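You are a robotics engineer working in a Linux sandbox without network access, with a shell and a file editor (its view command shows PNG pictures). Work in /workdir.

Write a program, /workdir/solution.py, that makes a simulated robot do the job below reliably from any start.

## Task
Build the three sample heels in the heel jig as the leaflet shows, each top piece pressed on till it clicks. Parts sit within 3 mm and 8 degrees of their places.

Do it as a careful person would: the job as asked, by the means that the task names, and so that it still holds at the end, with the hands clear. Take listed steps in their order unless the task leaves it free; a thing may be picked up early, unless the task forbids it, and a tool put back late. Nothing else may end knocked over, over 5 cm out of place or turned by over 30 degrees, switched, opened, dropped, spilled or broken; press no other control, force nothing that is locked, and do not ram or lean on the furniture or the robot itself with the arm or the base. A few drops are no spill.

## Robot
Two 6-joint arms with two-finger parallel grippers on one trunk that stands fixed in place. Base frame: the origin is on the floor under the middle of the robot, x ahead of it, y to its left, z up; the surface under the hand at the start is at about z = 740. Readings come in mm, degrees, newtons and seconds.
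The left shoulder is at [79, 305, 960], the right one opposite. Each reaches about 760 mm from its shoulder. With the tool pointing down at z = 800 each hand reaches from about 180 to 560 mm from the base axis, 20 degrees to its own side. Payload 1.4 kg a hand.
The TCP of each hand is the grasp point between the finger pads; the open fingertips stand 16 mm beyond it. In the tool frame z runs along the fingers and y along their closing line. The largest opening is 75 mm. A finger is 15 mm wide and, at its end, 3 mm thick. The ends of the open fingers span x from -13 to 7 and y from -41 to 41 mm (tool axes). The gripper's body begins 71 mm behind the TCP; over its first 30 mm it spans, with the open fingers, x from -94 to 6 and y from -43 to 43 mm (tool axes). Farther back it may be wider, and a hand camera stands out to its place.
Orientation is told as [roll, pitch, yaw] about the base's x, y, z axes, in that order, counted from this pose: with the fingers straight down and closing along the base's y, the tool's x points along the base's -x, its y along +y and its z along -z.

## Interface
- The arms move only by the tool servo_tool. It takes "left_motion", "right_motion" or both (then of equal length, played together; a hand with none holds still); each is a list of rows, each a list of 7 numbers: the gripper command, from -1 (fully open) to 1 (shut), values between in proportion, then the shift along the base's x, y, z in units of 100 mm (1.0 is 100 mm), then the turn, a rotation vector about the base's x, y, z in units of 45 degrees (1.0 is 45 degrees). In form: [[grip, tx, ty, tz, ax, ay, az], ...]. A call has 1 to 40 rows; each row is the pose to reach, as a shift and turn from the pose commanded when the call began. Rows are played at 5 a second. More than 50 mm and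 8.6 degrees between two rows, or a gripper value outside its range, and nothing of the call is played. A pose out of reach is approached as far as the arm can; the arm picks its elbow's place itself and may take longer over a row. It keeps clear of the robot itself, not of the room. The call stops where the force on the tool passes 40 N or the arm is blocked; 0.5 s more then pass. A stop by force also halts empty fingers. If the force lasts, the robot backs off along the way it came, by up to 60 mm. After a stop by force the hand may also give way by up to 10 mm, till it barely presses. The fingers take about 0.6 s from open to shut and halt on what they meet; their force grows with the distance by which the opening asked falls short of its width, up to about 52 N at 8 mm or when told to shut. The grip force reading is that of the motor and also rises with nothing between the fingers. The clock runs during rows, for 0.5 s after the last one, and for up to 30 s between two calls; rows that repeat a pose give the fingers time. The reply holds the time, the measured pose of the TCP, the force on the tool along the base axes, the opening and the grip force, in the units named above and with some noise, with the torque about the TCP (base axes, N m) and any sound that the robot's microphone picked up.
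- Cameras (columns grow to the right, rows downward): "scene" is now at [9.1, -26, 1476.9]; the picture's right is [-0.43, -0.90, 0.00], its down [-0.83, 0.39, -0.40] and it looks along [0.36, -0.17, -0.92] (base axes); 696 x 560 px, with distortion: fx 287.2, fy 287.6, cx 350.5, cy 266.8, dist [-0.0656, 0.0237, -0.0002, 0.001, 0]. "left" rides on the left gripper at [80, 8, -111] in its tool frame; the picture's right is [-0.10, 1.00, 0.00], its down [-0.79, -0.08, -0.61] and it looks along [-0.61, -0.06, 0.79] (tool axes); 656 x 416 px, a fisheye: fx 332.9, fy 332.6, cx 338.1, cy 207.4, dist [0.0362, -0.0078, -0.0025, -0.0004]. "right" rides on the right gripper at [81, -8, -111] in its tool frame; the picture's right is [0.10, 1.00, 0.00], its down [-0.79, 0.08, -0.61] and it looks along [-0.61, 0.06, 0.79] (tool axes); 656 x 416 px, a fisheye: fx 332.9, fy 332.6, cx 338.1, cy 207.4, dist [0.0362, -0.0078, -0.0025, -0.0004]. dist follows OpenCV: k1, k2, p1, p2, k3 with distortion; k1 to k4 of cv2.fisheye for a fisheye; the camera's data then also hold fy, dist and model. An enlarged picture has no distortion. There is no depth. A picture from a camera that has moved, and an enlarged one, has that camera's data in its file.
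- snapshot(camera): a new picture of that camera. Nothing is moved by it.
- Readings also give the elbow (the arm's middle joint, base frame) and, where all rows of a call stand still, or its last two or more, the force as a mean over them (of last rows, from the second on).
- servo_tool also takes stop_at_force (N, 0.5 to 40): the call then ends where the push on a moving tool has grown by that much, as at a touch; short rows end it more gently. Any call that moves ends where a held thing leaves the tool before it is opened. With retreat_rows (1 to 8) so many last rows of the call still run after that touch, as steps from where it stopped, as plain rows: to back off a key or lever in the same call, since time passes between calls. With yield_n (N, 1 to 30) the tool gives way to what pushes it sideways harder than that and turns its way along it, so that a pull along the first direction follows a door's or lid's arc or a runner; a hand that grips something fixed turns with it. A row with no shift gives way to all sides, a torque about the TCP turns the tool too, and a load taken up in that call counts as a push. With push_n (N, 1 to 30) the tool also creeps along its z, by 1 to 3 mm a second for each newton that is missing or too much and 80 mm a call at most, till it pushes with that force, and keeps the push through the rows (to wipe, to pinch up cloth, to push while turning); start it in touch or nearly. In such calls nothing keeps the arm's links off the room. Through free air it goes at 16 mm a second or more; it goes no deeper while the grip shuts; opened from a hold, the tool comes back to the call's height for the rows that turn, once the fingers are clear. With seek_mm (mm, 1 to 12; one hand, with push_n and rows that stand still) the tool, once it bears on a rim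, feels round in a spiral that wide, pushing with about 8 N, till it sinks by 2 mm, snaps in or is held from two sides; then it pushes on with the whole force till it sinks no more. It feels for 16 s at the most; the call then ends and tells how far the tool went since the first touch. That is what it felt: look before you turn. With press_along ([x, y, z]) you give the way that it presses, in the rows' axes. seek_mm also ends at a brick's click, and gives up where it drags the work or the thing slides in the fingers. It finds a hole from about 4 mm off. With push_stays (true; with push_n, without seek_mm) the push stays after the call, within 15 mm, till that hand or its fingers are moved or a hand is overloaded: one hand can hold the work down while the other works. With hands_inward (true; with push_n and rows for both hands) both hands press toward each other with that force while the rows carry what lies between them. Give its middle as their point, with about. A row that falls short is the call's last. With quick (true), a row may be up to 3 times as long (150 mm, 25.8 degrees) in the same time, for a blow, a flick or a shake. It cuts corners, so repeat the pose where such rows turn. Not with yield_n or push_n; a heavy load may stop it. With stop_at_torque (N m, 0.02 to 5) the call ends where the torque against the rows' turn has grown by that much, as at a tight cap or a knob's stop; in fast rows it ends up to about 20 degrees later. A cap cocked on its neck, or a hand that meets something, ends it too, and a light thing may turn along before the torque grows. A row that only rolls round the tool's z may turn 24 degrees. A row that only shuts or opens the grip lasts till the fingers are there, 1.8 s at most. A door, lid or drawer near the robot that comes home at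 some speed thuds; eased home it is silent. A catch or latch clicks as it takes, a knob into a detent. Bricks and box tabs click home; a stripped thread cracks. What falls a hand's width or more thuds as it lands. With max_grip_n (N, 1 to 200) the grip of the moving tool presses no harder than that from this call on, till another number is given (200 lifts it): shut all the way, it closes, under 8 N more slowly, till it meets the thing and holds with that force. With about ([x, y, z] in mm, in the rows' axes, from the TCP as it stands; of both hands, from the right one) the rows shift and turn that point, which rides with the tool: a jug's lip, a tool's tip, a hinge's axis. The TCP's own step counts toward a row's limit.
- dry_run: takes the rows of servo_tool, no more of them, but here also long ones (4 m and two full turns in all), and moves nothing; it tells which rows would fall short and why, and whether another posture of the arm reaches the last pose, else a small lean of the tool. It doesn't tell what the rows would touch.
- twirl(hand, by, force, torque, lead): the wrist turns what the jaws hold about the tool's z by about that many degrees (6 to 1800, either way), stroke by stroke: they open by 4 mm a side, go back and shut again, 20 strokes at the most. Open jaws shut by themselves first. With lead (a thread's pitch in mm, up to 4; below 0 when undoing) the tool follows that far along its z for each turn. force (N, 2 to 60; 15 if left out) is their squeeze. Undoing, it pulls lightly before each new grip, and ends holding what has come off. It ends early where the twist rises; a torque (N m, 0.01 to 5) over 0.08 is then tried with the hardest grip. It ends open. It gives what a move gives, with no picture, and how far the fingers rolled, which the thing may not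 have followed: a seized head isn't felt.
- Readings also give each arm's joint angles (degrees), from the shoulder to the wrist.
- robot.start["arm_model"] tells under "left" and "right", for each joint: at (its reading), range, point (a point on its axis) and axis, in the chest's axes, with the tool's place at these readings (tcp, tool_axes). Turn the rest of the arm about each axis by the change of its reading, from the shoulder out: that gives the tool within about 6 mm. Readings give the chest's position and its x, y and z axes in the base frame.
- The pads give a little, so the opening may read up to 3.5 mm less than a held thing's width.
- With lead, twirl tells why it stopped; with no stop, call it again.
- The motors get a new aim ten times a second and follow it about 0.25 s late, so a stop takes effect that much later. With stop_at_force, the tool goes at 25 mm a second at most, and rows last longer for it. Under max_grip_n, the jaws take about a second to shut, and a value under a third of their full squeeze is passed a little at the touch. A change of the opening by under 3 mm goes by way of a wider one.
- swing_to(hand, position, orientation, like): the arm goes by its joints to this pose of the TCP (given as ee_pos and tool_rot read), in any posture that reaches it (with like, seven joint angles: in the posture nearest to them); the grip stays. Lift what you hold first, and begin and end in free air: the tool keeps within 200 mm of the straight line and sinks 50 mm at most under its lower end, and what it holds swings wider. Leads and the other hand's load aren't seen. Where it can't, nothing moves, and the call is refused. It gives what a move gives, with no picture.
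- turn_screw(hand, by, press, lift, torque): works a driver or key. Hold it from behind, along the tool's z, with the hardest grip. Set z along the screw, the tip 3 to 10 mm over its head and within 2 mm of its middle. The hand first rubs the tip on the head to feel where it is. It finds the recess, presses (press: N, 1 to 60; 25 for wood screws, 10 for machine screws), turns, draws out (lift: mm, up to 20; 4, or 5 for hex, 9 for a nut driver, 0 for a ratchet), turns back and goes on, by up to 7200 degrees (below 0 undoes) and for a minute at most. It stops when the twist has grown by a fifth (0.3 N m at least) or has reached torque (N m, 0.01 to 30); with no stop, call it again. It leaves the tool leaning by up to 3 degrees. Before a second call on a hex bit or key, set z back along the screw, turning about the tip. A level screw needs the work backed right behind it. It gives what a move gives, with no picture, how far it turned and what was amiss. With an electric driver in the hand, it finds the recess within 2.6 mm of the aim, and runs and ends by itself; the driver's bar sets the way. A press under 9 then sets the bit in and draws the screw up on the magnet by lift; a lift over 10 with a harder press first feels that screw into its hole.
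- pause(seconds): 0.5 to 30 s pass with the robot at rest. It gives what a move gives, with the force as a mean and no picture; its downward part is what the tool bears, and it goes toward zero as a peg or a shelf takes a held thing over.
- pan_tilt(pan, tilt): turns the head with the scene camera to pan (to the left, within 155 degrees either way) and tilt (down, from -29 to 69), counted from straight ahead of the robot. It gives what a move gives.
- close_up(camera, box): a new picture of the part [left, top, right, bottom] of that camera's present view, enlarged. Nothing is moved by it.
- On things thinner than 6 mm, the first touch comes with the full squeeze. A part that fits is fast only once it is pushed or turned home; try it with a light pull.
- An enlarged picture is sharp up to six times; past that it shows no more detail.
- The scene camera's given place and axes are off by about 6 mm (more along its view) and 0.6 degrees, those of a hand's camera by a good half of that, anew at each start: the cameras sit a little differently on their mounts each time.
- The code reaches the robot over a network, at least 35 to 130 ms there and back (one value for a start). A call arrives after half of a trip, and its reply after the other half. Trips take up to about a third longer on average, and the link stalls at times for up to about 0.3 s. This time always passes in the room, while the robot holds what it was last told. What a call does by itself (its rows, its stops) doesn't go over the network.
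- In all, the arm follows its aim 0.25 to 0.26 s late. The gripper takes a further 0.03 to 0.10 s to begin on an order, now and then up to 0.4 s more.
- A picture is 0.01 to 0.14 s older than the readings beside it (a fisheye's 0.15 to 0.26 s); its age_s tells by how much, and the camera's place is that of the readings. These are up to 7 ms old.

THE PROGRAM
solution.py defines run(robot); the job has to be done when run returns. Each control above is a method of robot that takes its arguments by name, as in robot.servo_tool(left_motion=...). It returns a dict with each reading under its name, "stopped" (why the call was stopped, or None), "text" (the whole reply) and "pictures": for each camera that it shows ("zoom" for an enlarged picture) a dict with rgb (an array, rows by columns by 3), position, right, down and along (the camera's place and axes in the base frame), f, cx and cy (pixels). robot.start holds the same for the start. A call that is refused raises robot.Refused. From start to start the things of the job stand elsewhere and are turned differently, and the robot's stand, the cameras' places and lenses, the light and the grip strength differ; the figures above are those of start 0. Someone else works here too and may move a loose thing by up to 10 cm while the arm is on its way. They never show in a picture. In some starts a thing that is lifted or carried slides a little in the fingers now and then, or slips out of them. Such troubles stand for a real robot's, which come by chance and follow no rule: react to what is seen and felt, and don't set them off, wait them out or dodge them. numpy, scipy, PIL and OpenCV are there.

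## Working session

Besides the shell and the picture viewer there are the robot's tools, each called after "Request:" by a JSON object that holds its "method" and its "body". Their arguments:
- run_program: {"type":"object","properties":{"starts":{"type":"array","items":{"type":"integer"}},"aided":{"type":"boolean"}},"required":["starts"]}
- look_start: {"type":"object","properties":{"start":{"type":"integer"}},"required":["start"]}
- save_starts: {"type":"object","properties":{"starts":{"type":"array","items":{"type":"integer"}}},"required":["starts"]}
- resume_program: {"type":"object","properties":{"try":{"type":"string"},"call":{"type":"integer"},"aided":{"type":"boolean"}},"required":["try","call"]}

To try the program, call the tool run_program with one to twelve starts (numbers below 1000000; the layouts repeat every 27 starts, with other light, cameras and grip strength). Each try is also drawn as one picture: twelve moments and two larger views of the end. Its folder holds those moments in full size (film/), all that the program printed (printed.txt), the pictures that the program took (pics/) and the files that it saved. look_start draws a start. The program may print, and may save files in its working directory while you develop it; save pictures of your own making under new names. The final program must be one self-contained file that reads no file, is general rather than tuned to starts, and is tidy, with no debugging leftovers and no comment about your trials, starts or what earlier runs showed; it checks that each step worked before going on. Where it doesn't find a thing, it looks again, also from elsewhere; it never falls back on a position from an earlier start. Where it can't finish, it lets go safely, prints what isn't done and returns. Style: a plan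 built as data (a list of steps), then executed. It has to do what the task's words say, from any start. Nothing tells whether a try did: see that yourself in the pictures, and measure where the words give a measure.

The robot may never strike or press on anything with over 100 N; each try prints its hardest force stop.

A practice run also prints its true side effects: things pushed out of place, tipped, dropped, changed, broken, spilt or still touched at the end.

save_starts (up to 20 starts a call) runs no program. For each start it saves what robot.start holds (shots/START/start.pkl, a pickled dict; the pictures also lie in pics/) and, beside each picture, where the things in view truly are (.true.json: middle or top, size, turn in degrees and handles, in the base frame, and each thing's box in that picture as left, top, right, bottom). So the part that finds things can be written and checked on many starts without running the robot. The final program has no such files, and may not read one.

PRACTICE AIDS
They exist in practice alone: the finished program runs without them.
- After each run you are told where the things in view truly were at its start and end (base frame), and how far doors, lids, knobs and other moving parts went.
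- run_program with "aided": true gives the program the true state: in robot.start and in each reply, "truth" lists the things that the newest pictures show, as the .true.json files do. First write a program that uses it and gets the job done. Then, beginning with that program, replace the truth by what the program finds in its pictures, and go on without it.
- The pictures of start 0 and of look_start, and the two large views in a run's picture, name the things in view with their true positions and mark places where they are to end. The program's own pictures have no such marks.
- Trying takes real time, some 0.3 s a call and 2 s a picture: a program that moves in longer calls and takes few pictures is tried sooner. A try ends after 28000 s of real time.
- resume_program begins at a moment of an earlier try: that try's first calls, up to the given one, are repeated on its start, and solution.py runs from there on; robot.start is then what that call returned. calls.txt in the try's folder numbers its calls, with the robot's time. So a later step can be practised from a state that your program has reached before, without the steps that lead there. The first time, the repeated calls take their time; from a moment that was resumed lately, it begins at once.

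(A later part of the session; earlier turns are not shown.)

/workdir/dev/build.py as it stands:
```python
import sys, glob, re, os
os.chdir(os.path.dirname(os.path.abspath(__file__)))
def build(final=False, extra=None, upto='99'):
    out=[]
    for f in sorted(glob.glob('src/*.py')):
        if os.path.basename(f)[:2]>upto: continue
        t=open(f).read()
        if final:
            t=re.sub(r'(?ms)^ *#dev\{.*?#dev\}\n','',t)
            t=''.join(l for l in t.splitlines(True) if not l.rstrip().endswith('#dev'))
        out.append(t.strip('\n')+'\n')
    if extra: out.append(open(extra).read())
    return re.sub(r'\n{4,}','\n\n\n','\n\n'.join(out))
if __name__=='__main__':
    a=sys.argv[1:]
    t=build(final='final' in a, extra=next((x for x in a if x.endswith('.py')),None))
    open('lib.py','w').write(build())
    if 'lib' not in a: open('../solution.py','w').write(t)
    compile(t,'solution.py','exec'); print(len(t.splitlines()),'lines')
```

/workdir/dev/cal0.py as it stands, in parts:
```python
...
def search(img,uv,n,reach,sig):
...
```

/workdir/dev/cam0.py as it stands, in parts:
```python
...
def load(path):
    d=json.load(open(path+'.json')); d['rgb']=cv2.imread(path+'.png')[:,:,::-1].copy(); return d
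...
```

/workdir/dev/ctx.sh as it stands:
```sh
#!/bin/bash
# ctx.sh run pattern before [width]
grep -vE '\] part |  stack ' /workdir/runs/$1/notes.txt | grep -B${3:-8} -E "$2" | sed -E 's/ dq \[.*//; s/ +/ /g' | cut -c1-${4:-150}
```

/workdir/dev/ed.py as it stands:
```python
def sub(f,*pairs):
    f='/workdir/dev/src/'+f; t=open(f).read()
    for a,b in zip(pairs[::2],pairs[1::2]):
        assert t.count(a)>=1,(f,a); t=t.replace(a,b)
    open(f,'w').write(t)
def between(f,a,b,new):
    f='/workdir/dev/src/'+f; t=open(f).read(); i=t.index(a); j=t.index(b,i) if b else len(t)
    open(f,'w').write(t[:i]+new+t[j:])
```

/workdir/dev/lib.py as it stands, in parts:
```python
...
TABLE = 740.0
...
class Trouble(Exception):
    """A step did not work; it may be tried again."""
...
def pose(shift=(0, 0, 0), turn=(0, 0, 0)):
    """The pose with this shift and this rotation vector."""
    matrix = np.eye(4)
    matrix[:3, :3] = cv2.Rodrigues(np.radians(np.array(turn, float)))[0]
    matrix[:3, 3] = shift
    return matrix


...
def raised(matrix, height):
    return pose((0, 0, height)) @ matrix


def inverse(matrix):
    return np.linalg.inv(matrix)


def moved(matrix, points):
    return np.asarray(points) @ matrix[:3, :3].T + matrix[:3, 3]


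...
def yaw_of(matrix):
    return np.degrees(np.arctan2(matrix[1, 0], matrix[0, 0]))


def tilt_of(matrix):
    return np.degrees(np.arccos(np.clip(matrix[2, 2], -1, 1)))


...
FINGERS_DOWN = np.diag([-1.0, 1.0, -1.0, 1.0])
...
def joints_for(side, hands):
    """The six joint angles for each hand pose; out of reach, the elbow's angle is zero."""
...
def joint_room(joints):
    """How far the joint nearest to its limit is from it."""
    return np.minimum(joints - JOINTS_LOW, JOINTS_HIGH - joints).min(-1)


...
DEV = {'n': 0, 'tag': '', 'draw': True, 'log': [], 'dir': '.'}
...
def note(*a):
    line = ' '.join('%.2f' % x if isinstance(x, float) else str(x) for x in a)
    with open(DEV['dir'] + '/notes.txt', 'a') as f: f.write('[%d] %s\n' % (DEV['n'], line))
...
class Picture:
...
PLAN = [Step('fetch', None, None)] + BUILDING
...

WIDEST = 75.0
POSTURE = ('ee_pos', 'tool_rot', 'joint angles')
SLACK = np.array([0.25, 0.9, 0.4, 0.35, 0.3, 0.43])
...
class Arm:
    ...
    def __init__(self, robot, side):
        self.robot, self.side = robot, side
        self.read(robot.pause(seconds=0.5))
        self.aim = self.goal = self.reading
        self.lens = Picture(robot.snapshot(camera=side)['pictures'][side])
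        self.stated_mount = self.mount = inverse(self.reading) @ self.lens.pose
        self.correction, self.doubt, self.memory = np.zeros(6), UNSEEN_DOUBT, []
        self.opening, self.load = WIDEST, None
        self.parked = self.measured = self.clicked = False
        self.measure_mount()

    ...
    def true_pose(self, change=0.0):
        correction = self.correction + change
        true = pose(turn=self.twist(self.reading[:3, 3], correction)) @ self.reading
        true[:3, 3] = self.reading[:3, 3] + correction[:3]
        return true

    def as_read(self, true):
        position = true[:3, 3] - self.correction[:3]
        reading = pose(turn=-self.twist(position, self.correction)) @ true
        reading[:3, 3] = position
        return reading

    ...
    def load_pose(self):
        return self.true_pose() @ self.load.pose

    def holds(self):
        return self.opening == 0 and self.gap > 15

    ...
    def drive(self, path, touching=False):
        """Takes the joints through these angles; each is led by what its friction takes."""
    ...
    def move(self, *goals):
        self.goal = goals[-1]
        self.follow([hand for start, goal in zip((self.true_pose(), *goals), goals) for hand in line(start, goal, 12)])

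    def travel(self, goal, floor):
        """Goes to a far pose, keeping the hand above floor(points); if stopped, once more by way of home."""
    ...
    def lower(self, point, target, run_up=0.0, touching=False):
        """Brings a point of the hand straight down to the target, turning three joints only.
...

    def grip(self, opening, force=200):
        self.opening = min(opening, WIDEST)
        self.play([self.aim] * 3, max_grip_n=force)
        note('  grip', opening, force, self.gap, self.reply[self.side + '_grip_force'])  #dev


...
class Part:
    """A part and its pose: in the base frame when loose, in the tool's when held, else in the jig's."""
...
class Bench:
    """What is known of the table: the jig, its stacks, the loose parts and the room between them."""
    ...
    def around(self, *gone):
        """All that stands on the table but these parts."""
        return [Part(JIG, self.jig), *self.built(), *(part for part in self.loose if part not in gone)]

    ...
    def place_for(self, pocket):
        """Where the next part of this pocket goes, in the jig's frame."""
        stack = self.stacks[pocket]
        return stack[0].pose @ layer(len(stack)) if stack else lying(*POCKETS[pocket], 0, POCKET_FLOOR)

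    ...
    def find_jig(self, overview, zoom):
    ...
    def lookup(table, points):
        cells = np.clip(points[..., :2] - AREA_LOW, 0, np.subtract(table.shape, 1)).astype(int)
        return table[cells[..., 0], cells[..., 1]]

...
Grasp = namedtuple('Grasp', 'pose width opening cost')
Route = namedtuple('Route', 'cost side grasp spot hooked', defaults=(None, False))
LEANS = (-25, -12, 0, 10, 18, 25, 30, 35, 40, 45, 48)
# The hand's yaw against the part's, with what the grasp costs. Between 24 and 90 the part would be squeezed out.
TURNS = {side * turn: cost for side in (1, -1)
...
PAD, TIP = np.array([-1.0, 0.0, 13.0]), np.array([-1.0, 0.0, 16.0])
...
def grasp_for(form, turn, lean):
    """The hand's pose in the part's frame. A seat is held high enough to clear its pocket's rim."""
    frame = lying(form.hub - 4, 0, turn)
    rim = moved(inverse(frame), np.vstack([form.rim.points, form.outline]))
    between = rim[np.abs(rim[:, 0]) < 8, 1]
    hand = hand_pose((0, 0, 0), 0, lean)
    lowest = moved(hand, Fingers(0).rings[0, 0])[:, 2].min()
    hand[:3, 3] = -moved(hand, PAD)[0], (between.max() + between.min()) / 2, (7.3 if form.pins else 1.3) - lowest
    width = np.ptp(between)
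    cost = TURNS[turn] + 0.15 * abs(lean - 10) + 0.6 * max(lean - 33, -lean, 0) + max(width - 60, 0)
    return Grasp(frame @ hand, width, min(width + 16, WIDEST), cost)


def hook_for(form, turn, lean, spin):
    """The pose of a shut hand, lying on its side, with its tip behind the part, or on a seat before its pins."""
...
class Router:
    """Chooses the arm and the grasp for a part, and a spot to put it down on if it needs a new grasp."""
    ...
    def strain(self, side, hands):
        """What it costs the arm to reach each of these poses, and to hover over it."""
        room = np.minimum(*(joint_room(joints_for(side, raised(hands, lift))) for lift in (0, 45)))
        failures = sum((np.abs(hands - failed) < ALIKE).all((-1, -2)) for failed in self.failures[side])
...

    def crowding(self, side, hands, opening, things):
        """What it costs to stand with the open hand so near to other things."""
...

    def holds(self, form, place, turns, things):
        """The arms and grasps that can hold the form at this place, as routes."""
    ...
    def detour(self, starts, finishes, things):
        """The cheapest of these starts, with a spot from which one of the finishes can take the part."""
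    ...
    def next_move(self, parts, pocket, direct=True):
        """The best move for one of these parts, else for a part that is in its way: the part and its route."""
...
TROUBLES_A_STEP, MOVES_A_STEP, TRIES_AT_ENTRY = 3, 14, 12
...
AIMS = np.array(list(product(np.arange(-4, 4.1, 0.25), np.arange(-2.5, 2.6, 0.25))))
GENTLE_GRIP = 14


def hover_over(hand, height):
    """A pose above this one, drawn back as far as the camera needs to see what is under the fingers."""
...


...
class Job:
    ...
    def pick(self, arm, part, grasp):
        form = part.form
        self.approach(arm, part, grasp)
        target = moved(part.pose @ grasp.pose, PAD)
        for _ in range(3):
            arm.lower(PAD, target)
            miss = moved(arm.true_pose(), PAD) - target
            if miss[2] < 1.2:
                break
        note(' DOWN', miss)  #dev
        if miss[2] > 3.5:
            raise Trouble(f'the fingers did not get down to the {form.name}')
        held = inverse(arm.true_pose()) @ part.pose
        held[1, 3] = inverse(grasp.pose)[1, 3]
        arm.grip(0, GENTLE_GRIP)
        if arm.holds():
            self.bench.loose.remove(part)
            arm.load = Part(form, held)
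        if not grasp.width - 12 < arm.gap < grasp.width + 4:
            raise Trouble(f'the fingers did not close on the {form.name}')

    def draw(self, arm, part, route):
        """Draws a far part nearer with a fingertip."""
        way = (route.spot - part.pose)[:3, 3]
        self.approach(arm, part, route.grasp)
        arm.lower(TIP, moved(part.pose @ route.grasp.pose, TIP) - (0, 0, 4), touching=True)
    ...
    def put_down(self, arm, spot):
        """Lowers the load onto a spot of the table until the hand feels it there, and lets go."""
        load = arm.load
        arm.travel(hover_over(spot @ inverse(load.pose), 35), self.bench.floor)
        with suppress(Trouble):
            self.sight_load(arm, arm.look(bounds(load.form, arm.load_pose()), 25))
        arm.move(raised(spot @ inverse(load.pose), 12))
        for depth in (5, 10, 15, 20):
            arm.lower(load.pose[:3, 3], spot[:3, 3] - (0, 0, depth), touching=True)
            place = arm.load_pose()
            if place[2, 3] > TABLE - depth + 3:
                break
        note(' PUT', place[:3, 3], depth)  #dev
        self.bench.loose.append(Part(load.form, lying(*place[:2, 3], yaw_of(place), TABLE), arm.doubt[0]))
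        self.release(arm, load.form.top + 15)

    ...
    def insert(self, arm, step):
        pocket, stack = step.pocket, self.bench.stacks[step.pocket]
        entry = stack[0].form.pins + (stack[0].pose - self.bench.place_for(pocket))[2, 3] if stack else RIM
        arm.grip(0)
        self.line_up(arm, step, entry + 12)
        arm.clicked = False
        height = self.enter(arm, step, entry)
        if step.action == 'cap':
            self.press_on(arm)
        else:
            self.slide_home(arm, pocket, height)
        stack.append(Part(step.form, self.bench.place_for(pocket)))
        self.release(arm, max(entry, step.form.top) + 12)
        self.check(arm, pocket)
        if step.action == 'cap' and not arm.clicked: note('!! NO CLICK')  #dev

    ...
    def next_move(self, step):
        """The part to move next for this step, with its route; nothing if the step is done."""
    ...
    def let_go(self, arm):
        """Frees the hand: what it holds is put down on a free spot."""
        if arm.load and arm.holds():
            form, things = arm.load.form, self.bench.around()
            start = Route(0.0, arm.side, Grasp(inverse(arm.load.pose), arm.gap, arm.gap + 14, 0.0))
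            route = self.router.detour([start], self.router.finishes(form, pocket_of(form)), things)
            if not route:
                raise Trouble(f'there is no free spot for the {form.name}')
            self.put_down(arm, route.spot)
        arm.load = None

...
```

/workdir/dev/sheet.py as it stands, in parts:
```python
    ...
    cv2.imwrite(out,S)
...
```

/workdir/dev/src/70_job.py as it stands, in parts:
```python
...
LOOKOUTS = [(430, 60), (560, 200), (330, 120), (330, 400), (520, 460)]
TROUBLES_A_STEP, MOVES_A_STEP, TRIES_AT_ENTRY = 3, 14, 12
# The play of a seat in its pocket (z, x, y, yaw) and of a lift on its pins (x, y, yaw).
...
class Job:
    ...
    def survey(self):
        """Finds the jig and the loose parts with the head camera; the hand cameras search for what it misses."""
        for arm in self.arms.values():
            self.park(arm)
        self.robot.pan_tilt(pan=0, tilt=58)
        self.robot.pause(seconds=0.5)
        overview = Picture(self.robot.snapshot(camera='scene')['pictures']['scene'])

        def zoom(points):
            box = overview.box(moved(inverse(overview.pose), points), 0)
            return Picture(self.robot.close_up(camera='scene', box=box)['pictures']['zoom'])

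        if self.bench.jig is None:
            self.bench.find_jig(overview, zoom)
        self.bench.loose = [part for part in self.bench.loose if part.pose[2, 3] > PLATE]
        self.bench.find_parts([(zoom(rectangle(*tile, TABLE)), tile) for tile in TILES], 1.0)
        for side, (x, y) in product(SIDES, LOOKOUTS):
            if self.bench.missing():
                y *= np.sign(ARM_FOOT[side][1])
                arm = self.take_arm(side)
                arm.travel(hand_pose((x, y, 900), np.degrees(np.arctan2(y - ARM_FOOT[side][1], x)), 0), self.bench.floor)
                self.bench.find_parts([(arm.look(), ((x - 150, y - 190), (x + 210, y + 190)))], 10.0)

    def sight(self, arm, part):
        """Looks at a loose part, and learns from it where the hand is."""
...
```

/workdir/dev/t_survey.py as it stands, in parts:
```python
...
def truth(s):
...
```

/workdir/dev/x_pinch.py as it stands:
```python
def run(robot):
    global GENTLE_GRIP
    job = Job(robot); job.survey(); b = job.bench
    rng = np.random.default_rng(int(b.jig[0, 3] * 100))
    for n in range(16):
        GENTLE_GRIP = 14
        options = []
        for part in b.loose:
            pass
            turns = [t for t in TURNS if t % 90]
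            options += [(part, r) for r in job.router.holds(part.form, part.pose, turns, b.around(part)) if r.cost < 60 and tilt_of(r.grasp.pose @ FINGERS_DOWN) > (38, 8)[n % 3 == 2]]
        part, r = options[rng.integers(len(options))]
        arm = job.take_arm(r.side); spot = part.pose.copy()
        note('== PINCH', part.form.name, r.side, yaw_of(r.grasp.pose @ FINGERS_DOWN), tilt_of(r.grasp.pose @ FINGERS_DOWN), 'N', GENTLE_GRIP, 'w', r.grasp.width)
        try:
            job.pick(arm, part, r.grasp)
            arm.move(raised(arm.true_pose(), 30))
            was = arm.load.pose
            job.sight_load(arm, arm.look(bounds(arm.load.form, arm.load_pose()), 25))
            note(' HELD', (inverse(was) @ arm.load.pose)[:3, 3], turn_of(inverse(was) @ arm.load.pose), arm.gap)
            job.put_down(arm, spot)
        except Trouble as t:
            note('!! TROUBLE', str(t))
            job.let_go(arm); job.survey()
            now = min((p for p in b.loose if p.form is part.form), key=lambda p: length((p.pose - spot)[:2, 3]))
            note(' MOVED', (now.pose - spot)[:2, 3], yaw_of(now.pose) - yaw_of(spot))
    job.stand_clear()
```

Request:
{"method": "run_program", "body": {"starts": [1,13]}}

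```text
start 1: the program crashed; ended at 79 s after 42 calls; force stops 1, the hardest at 40 N; side effects: sh medium is still touched; picture: runs/023_start1/film.png
truly, at the start (base frame, mm): low heel seat middle [634.0, 84.0, 758.0], turned -7.0 degrees; large lift middle [647.0, 538.0, 744.0], turned -56.0 degrees; middling lift middle [627.0, 300.0, 744.0], turned -5.0 degrees; medium heel seat middle [369.0, 221.0, 762.0], turned -157.0 degrees; large lift middle [535.0, -107.0, 744.0], turned 134.0 degrees; middling lift middle [652.0, 394.0, 744.0], turned -113.0 degrees; small lift middle [435.0, 319.0, 744.0], turned -46.0 degrees; high heel seat middle [302.0, -178.0, 766.0], turned -5.0 degrees; large lift middle [342.0, 322.0, 744.0], turned 115.0 degrees; middling lift middle [525.0, -245.0, 744.0], turned -37.0 degrees; small lift middle [623.0, -10.0, 744.0], turned 8.0 degrees; tiny lift middle [405.0, 496.0, 744.0], turned 137.0 degrees; top piece middle [420.0, -96.0, 744.0], turned -96.0 degrees; top piece middle [369.0, 10.0, 744.0], turned 12.0 degrees; top piece middle [395.0, 121.0, 744.0], turned -46.0 degrees
truly, at the end (base frame, mm): low heel seat middle [635.0, 81.0, 758.0], turned -8.0 degrees; large lift middle [647.0, 538.0, 744.0], turned -56.0 degrees; middling lift middle [627.0, 300.0, 744.0], turned -5.0 degrees; medium heel seat middle [351.0, 259.0, 817.0], turned -143.0 degrees; large lift middle [535.0, -107.0, 744.0], turned 134.0 degrees; middling lift middle [652.0, 394.0, 744.0], turned -113.0 degrees; small lift middle [435.0, 319.0, 744.0], turned -46.0 degrees; high heel seat middle [302.0, -178.0, 766.0], turned -5.0 degrees; large lift middle [342.0, 322.0, 744.0], turned 115.0 degrees; middling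 lift middle [525.0, -245.0, 744.0], turned -37.0 degrees; small lift middle [623.0, -10.0, 744.0], turned 8.0 degrees; tiny lift middle [405.0, 496.0, 744.0], turned 137.0 degrees; top piece middle [420.0, -96.0, 744.0], turned -96.0 degrees; top piece middle [369.0, 10.0, 744.0], turned 12.0 degrees; top piece middle [395.0, 121.0, 744.0], turned -46.0 degrees
Traceback (most recent call last):
  File "solution.py", line 1576, in run
    job.put_down(arm, spot)
    ~~~~~~~~~~~~^^^^^^^^^^^
  File "solution.py", line 1370, in put_down
    arm.travel(hover_over(spot @ inverse(load.pose), 35), self.bench.floor)
    ~~~~~~~~~~^^^^^^^^^^^^^^^^^^^^^^^^^^^^^^^^^^^^^^^^^^^^^^^^^^^^^^^^^^^^^
  File "solution.py", line 797, in travel
    self.follow(self.way(goal, floor))
    ~~~~~~~~~~~^^^^^^^^^^^^^^^^^^^^^^^
  File "solution.py", line 786, in follow
    self.drive([joints_for(self.side, self.as_read(true)) for true in path])
    ~~~~~~~~~~^^^^^^^^^^^^^^^^^^^^^^^^^^^^^^^^^^^^^^^^^^^^^^^^^^^^^^^^^^^^^^
  File "solution.py", line 778, in drive
    self.play(aims + aims[-1:])
    ~~~~~~~~~^^^^^^^^^^^^^^^^^^
  File "solution.py", line 757, in play
    raise Trouble(f'the {self.side} arm was stopped ({self.reply["stopped"].split(";")[0]})')
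<run_path>.Trouble: the left arm was stopped (stopped in row 20 (left hand): the force on the tool passed its limit at 40 N (the readings are from after the stop))

During handling of the above exception, another exception occurred:

Traceback (most recent call last):
  File "solution.py", line 1579, in run
    job.let_go(arm); job.survey()
    ~~~~~~~~~~^^^^^
  File "solution.py", line 1494, in let_go
    raise Trouble(f'there is no free spot for the {form.name}')
<run_path>.Trouble: there is no free spot for the medium heel seat

start 13: the program ran to its end; ended at 562 s after 282 calls; force stops 0; side effects: none; picture: runs/023_start13/film.png
truly, at the start (base frame, mm): low heel seat middle [342.0, 110.0, 758.0], turned -42.0 degrees; large lift middle [529.0, 289.0, 744.0], turned 39.0 degrees; middling lift middle [403.0, 298.0, 744.0], turned 66.0 degrees; medium heel seat middle [288.0, -160.0, 762.0], turned 35.0 degrees; large lift middle [507.0, -343.0, 744.0], turned 98.0 degrees; middling lift middle [703.0, 361.0, 744.0], turned 54.0 degrees; small lift middle [316.0, -13.0, 744.0], turned 20.0 degrees; high heel seat middle [385.0, -287.0, 766.0], turned 42.0 degrees; large lift middle [495.0, -238.0, 744.0], turned 51.0 degrees; middling lift middle [499.0, -498.0, 744.0], turned 155.0 degrees; small lift middle [406.0, -51.0, 744.0], turned 70.0 degrees; tiny lift middle [332.0, 201.0, 744.0], turned -45.0 degrees; top piece middle [591.0, -290.0, 744.0], turned 114.0 degrees; top piece middle [644.0, -167.0, 744.0], turned -48.0 degrees; top piece middle [608.0, 64.0, 744.0], turned -69.0 degrees
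truly, at the end (base frame, mm): low heel seat middle [348.0, 113.0, 758.0], turned -46.0 degrees; large lift middle [529.0, 289.0, 744.0], turned 39.0 degrees; middling lift middle [403.0, 298.0, 744.0], turned 66.0 degrees; medium heel seat middle [288.0, -160.0, 762.0], turned 35.0 degrees; large lift middle [507.0, -329.0, 744.0], turned 115.0 degrees; middling lift middle [704.0, 356.0, 744.0], turned 56.0 degrees; small lift middle [310.0, -17.0, 744.0], turned 21.0 degrees; high heel seat middle [391.0, -288.0, 766.0], turned 42.0 degrees; large lift middle [495.0, -238.0, 744.0], turned 51.0 degrees; middling lift middle [503.0, -497.0, 744.0], turned 155.0 degrees; small lift middle [415.0, -38.0, 744.0], turned 98.0 degrees; tiny lift middle [334.0, 202.0, 744.0], turned -45.0 degrees; top piece middle [593.0, -289.0, 744.0], turned 113.0 degrees; top piece middle [644.0, -167.0, 744.0], turned -48.0 degrees; top piece middle [608.0, 64.0, 744.0], turned -69.0 degrees
```

```bash
cd /workdir/runs; for s in 1 13; do echo "-- $s"; grep mount 023_start$s/notes.txt; grep -E 'PINCH|HELD|MOVED|TROUBLE' 023_start$s/notes.txt | sed -E 's/^\[[0-9]+\] +//; s/ +/ /g; s/\.00//g; s/N 14 //' | tr '\n' ' ' | sed 's/== PINCH/\n/g' | cut -c1-210; echo; done
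```

```text
-- 1
[1] mount left 0 [ 6.38  2.82 -1.08 -0.21  0.04  0.19] 1.00
[2] mount right 0 [-0.33  0.76  2.93 -0.09  0.05  0.  ] 1.00

 low heel seat left -102 40 w 61.83 HELD [ 0.25 0.65 -1.26] [ 0.45 -0.35 -0.87] 61.40 
 medium heel seat left 12 48 w 58.22 HELD [1.87 2.77 5.62] [-3.48 25.69 1.29] 54.40 !! TROUBLE the left arm was stopped (stopped in row 20 (left hand): the force on the tool passed its limit at 40 N (the readin

-- 13
[1] mount left 0 [ 5.13  1.48 -5.32  0.17 -0.08 -0.06] 1.00
[2] mount right 0 [ 2.86  3.41 -2.67 -0.32 -0.1  -0.02] 0.97

 middling lift right 24 40 w 54.32 HELD [-2.65 -0.59 -0.37] [-1.28 -0.11 5.56] 51 
 middling lift left -168 45 w 50.63 !! TROUBLE the middling lift is not where it was MOVED [ 1.13 -4.9 ] 1.62 
 large lift right -114 35 w 61.77 HELD [0.09 1.9 0.1 ] [-0.2 -0.63 -2.17] 59.50 
 black top piece right -168 45 w 47.09 HELD [-2.28 -0.37 0.8 ] [-0.31 -0.07 7.12] 44.70 
 high heel seat right -102 48 w 61.83 HELD [ 0.52 0.65 -0. ] [-0.59 -0.08 -1.32] 61.90 
 small lift right -168 12 w 47.09 HELD [-0.46 0.13 -0.56] [-2.1 -0.12 2.51] 44.70 
 low heel seat right -12 45 w 58.22 HELD [-0.99 0.68 -0.23] [ 0.44 0.36 -0.23] 58 
 tiny lift right -12 40 w 43.56 HELD [-0.73 0.04 0.52] [ 0.33 0.19 -0.26] 42.10 
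 tiny lift right 24 35 w 47.02 HELD [-8.45 1.99 -3.99] [-1.5 3.11 17.93] 40.60 
 low heel seat left -168 40 w 58.22 HELD [-1.84 -1.28 3.81] [ 1.1 2.1 12.81] 55.40 
 large lift right 114 45 w 61.77 !! TROUBLE the right arm was stopped (stopped in row 4 (right hand): the held thing left the tool) MOVED [-3.06 16.03] 16.69 
 low heel seat right -12 25 w 58.22 HELD [-0.15 -0.13 2.58] [0.07 0.14 0.06] 57.20 
 small lift right -156 48 w 51.04 HELD [-1.99 8.34 -6.91] [ -0.93 -15.72 3.33] 44.20 
 tiny lift right -24 48 w 47.02 !! TROUBLE the right arm fell short of a pose MOVED [ 0.02 -0.04] 0.04 
 small lift right 168 45 w 47.09 HELD [-3.3 0.68 0.55] [ 0. 0.08 -9.11] 44.20 
 small lift left 114 45 w 55.10 HELD [ 0.85 -1.18 0.26] [ 0.16 -0.7 -0.29] 55.10 
```

```bash
cd /workdir/dev; ./ctx.sh 023_start13 'not where it was|fell short' 4 260; ./ctx.sh 023_start1 'TROUBLE' 5 200; n=$(grep 'not where it was' ../runs/023_start13/notes.txt | sed -E 's/^\[([0-9]+)\].*/\1/'); python3 sheet.py 2 640 ../runs/023_start13/fit$(printf %03d $n).jpg $(ls ../runs/023_start1/film/* | tail -1)
```

```text
[13] move [ 0.3 -1.95 -1.84] [ 0.49 0.22 -0.19] F [-0.1 0. 2.2] sur [ 0.33 -0.27 0.28 -0.23 -0.49 -0.24]
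[14] sight middling lift [-10.14 -6.9 11.14 0.22 -3.52 0.38 -0.23] 0.99 129
[14] move [-30.21 -6.43 -25.09] [-1.81 7.2 -0.02] F [-1.1 0.6 15.1] sur [ -0.03 4.4 -12.12 0.43 0.55 0.4 ]
[15] sight middling lift [ 0.82 7.02 -7.46 -0.06 0.38 0.5 -0.1 ] 0.28 148
[15] !! TROUBLE the middling lift is not where it was
--
[70] == PINCH tiny lift right -24.00 48.00 N 14 w 47.02
[70] TEXT ["right hand out of reach, approached as far as the arm can: row 20 (row 20: the arm would meet the robot's body; short by 9.0 mm and 0.0 degrees)"] None
[70] move [-0.34 -0.3 0.61] [-0.05 -0.1 0.17] F [ 0.3 0.3 -0.8] sur [ 0. 0.18 -0.08 -0.01 0.05 0.17]
[70] TEXT ["right hand out of reach, approached as far as the arm can: row 22 (row 22: the arm would meet the robot's body; short by 10.0 mm and 0.0 degrees)"] None
[70] !! TROUBLE the right arm fell short of a pose
[16] load 0 -15 [ 1.35 4.05 2.36 0.17 -1.05 1.69] 0.50 169 gap 54.40
[16] load 15 0 [ 0.35 2.77 5.92 -3.59 10.7 0.82] 0.68 75 gap 54.40
[16] load -15 0 [ 3.14 2.83 9.95 0.05 -1.84 0.55] 0.41 125 gap 54.40
[16] HELD [1.87 2.77 5.62] [-3.48 25.69 1.29] 54.40
[16] TEXT ['stopped in row 20 (left hand): the force on the tool passed its limit at 40 N (the readings are from after the stop); the commanded pose is now the measured one'] None
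[16] !! TROUBLE the left arm was stopped (stopped in row 20 (left hand): the force on the tool passed its limit at 40 N (the readings are from after the stop))
```

View /tmp/s.png

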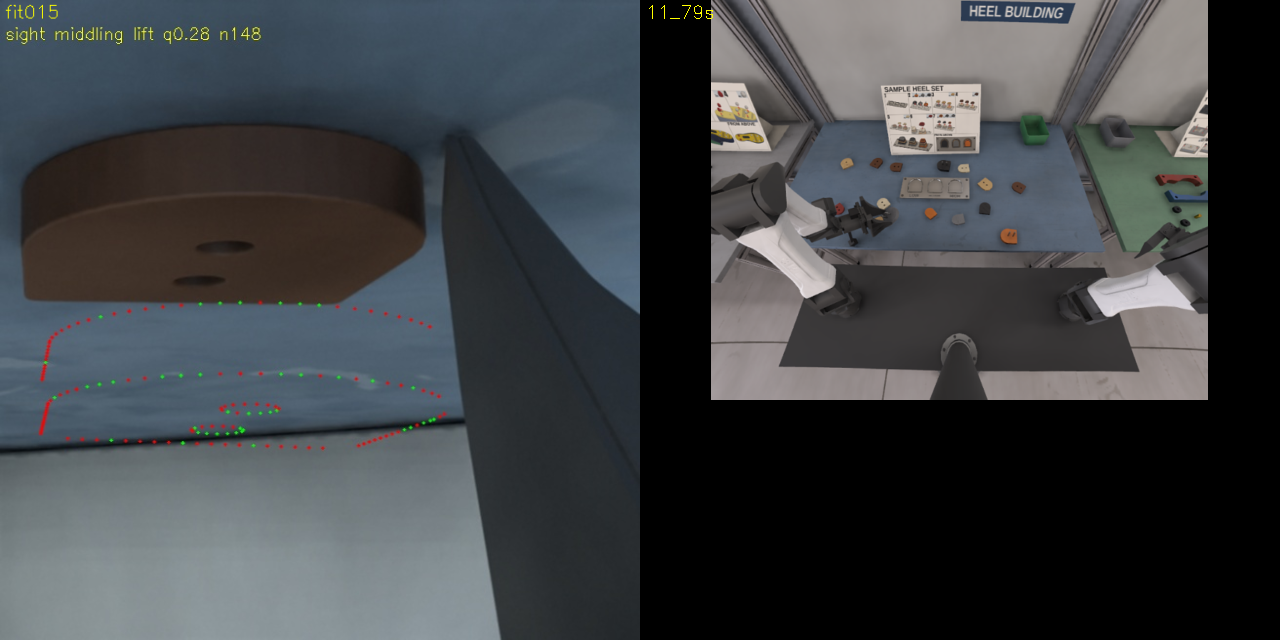

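```bash
cd /workdir/dev; cat > /tmp/e.py <<'E'
import sys; sys.path.insert(0,'/workdir/dev')
from ed import *
between('60_routes.py', "# The hand's yaw against", "SPOTS = ", '''# The hand's yaw against the part's, and the risk of that grasp. Between 24 and 90 the part is squeezed out.
TURNS = {side * turn: risk for side in (1, -1)
         for turn, risk in ((0, 0), (12, 8), (24, 20), (90, 1), (102, 9), (114, 22), (156, 28), (168, 10))} | {180: 0}
''')
sub('60_routes.py', """    cost = TURNS[turn] + 0.15 * abs(lean - 10) + 0.6 * max(lean - 33, -lean, 0) + max(width - 60, 0)
""", """    cost = TURNS[turn] * max(1, lean / 20) + 0.15 * abs(lean - 10) + 0.6 * max(lean - 33, -lean, 0) + max(width - 60, 0)
""")
sub('40_arm.py', """        self.drive([joints_for(self.side, self.as_read(true)) for true in path])
""", """        path = np.array([joints_for(self.side, self.as_read(true)) for true in path])
        if joint_room(path).min() < 0: note('  LIMIT', joint_room(path).min(), path[joint_room(path).argmin()], joint_room(path).argmin(), len(path))  #dev
        if joint_room(path[-1]) < -1 or joint_room(path).min() < -8:
            raise Trouble(f'the {self.side} arm does not reach so far')
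        self.drive(path)
""", "self.opening, self.load = WIDEST, None", "self.opening, self.load, self.grasp = WIDEST, None, None")
sub('70_job.py', """        arm.grip(0, GENTLE_GRIP)
        if arm.holds():
            self.bench.loose.remove(part)
            arm.load = Part(form, held)
        if not grasp.width - 12 < arm.gap < grasp.width + 4:
            raise Trouble(f'the fingers did not close on the {form.name}')
""", """        self.bench.loose.remove(part)
        arm.load, arm.grasp = Part(form, held), grasp
        for force in (GENTLE_GRIP, FULL_GRIP):
            arm.grip(0, force)
            if not grasp.width - 10 < arm.gap < grasp.width + 4:
                arm.load = None
                arm.grip(grasp.opening)
                raise Trouble(f'the fingers did not close on the {form.name}')
""", "GENTLE_GRIP = 14\n", "", "        arm.grip(0)\n", "",
"""        arm.travel(hover_over(spot @ inverse(load.pose), 35), self.bench.floor)
""", """        arm.travel(hover_over(spot @ arm.grasp.pose, 35), self.bench.floor)
""", """        arm.move(raised(spot @ inverse(load.pose), 12))
        for depth in (5, 10, 15, 20):
            arm.lower(load.pose[:3, 3], spot[:3, 3] - (0, 0, depth), touching=True)
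            place = arm.load_pose()
            if place[2, 3] > TABLE - depth + 3:
                break
        note(' PUT', place[:3, 3], depth)  #dev
""", """        arm.move(raised(spot @ arm.grasp.pose, 12))
        for depth in (5, 10, 15, 20):
            target = moved(spot @ arm.grasp.pose, PAD) - (0, 0, depth)
            arm.lower(PAD, target, touching=True)
            if moved(arm.true_pose(), PAD)[2] > target[2] + 3:
                break
        place = arm.load_pose()
        note(' PUT', place[:3, 3], depth, tilt_of(place))  #dev
""", """            start = Route(0.0, arm.side, Grasp(inverse(arm.load.pose), arm.gap, arm.gap + 14, 0.0))
            route = self.router.detour([start], self""", """            route = self.router.detour([Route(0.0, arm.side, arm.grasp)], self""")
sub('40_arm.py', "WIDEST = 75.0\n", "WIDEST, GENTLE_GRIP, FULL_GRIP = 75.0, 14, 200\n", "force=200", "force=FULL_GRIP")
E
python3 /tmp/e.py; python3 build.py
cat > t_plan.py <<'E'
from t_survey import *
import lib
DEV['draw']=False
def bench_for(s):
    d=pickle.load(open(f'../shots/{s}/start.pkl','rb')); p=Picture(d['pictures']['scene']); b=Bench()
    try: b.find_jig(p,lambda pts:p)
    except Trouble:
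        old=lib.refined; lib.refined=lambda pic,f,pl:(1,pl); b.find_jig(p,lambda pts:p); lib.refined=old
    b.loose=[Part(f,P) for f,P in truth(s)]
    m=np.ones(b.bare.shape,np.uint8); m[int(max(q.pose[0,3] for q in b.loose if abs(q.pose[1,3]-b.jig[1,3])<260)+65-120):]=0
    b.far_from_fixtures=cv2.distanceTransform(m,cv2.DIST_L2,5); b.far_from_fixtures[:,:int(b.jig[1,3]+730-260)]=99; b.far_from_fixtures[:,int(b.jig[1,3]+730+260):]=99
    return b
def plan(b):
    job=Job.__new__(Job); job.bench=b; job.router=Router(b); out=[]
    for st in PLAN:
        txt=''
        for k in range(MOVES_A_STEP):
            try: m=job.next_move(st)
            except Trouble as t: txt+='FAIL(%s)'%t; return out+[txt]
            if not m: break
            q,ro=m; g=ro.grasp.pose@FINGERS_DOWN
            if q.form is not st.form: txt+='['+q.form.name[:3]+']'
            txt+='HOOK%d'%round(tilt_of(g)) if ro.hooked else '%s%d/%d'%(ro.side[0],round(yaw_of(g)),round(tilt_of(g)))
            txt+=('>' if ro.spot is not None else '')+('(%d)'%ro.cost if ro.cost>(60 if ro.spot is not None else 20) else '')
            if ro.spot is None: b.loose.remove(q); b.stacks[st.pocket].append(Part(q.form,b.place_for(st.pocket)))
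            else: q.pose=ro.spot
        else: txt+='LOOP'
        out.append(txt)
    return out
if __name__=='__main__':
  for s in map(int,sys.argv[1:]):
    b=bench_for(s); t0=time.time(); out=plan(b)
    import re
    odd=[o for o in out if re.search(r'HOOK|FAIL|LOOP|\[|\(|[lr]-?(12|24|102|114|156|168)/',o)]
    print(s,b.jig[:2,3].round(),round(yaw_of(b.jig)),' '.join(odd),round(time.time()-t0),flush=True)
E
(python3 t_plan.py 0 1 2 3 4 5 6 7 8 9 > /tmp/p1.txt 2>&1 &  python3 t_plan.py 10 11 12 13 14 15 16 17 18 19 > /tmp/p2.txt 2>&1; wait); cat /tmp/p1.txt /tmp/p2.txt
```

```text
1557 lines
0 [520. -90.] 0 HOOK50>(65)r0/45(23) HOOK45>(71)HOOK35>(75)r-90/30>r0/18 30
1 [503. 113.] -1 [med]l0/10>(61)[low]l-90/45>(172) r0/10>l0/48(30) 43
2 [463. -31.] 0 l0/18(28) r0/10(30) 30
3 [462. -91.] 1 r0/10(28) r0/10(21) 32
4 [530. -37.] 0 r0/18(21) FAIL(the middling lift is out of reach) 23
Traceback (most recent call last):
  File "/workdir/dev/t_plan.py", line 32, in <module>
    b=bench_for(s); t0=time.time(); out=plan(b)
  File "/workdir/dev/t_plan.py", line 10, in bench_for
    m=np.ones(b.bare.shape,np.uint8); m[int(max(q.pose[0,3] for q in b.loose if abs(q.pose[1,3]-b.jig[1,3])<260)+65-120):]=0
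                                            ~~~^^^^^^^^^^^^^^^^^^^^^^^^^^^^^^^^^^^^^^^^^^^^^^^^^^^^^^^^^^^^^^^^^
ValueError: max() iterable argument is empty
10 [461. -46.] 0 r0/0(30) 34
11 [ 459. -143.] 0 l0/45(22) 31
12 [424. -82.] 0 r0/12(55) r102/25>(60)r0/10 l0/45(21) 31
13 [519. -46.] 0 HOOK50>(65)l180/40>r0/18 35
14 [521.  56.] 0  29
15 [420.  64.] 0 l0/48(28) r102/25>(63)l0/25 32
16 [468. -94.] 0  31
17 [523.   6.] 0 [ora]l180/40> HOOK50>(72)r0/40 44
18 [519.   1.] 0 [mid]l90/40>[lar]HOOK50>(81)[lar]l-90/45>(74)[gre]r90/40> l0/25(23) 49
19 [428.  62.] 0 r0/0(28) r0/48(23) 21
```

```bash
cd /workdir/dev; cat > /tmp/h.py <<'E'
import sys,os; sys.path.insert(0,'/workdir/dev'); os.chdir('/workdir/dev')
from t_plan import *
b=bench_for(4); r=Router(b); part=max(b.loose,key=lambda p:p.pose[0,3]); things=b.around(part)
for lean in (50,55,60):
  for spin in (90,-90):
    g=hook_for(part.form,0-yaw_of(part.pose),lean,spin); h=part.pose@g.pose
    print(lean,spin,joints_for('right',h),r.strain('right',h),r.crowding('right',raised(h,-2),2,things),r.crowding('right',raised(h,-2),2,[]), b.lookup(b.far_from_fixtures,h[:3,3]))
E
python3 /tmp/h.py
```

```text
50 90 [-4.25 88.07 15.47 26.54  3.25 87.27] 10000.0 10000.0 10000.0 99.0
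50 -90 [  4.17  88.03  15.57  26.48  -3.2  -87.32] 10000.0 10000.0 10000.0 99.0
55 90 [-4.32 83.78 28.72 12.58  3.54 87.52] 9.291961543967338 10000.0 10000.0 99.0
55 -90 [  4.24  83.75  28.77  12.54  -3.47 -87.56] 9.240398969979704 10000.0 10000.0 99.0
60 90 [-4.39 82.68 35.84  1.55  3.8  87.8 ] 3.697473787201505 10000.0 10000.0 99.0
60 -90 [  4.31  82.66  35.88   1.53  -3.73 -87.84] 3.6712510525895485 10000.0 10000.0 99.0
```

```bash
cd /workdir/dev; cat > /tmp/e.py <<'E'
import sys; sys.path.insert(0,'/workdir/dev')
from ed import *
sub('70_job.py', "TRIES_AT_ENTRY = 3, 14, 12", "TRIES_AT_ENTRY = 5, 16, 12", """((x - 150, y - 190), (x + 210, y + 190)))], 10.0)
""", """((x - 150, y - 190), (x + 210, y + 190)))], 10.0)
        if not os.path.exists('bench.pkl'): pickle.dump((self.bench.jig, self.bench.bare.astype(np.float16), self.bench.far_from_fixtures.astype(np.float16), [(p.form.name, p.pose) for p in self.bench.loose]), open('bench.pkl', 'wb'))  #dev
""")
E
python3 /tmp/e.py; python3 build.py
cat > rep.sh <<'E'
#!/bin/bash
# rep.sh prefix : short report of runs
cd /workdir/runs; for d in $1_start*; do echo "-- $d: $(tail -1 $d/printed.txt | cut -c1-80) attempts: $(grep -E ' IN |== STEP' $d/notes.txt | awk '/STEP/{if(n!="")printf "%d ",n+1; n=""} / IN /{n=$3} END{if(n!="")printf "%d",n+1}')"; grep -E '!!|HOOK|LIMIT' $d/notes.txt | sed -E 's/ +/ /g' | cut -c1-150; done
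E
chmod +x rep.sh
```

```text
1558 lines
```

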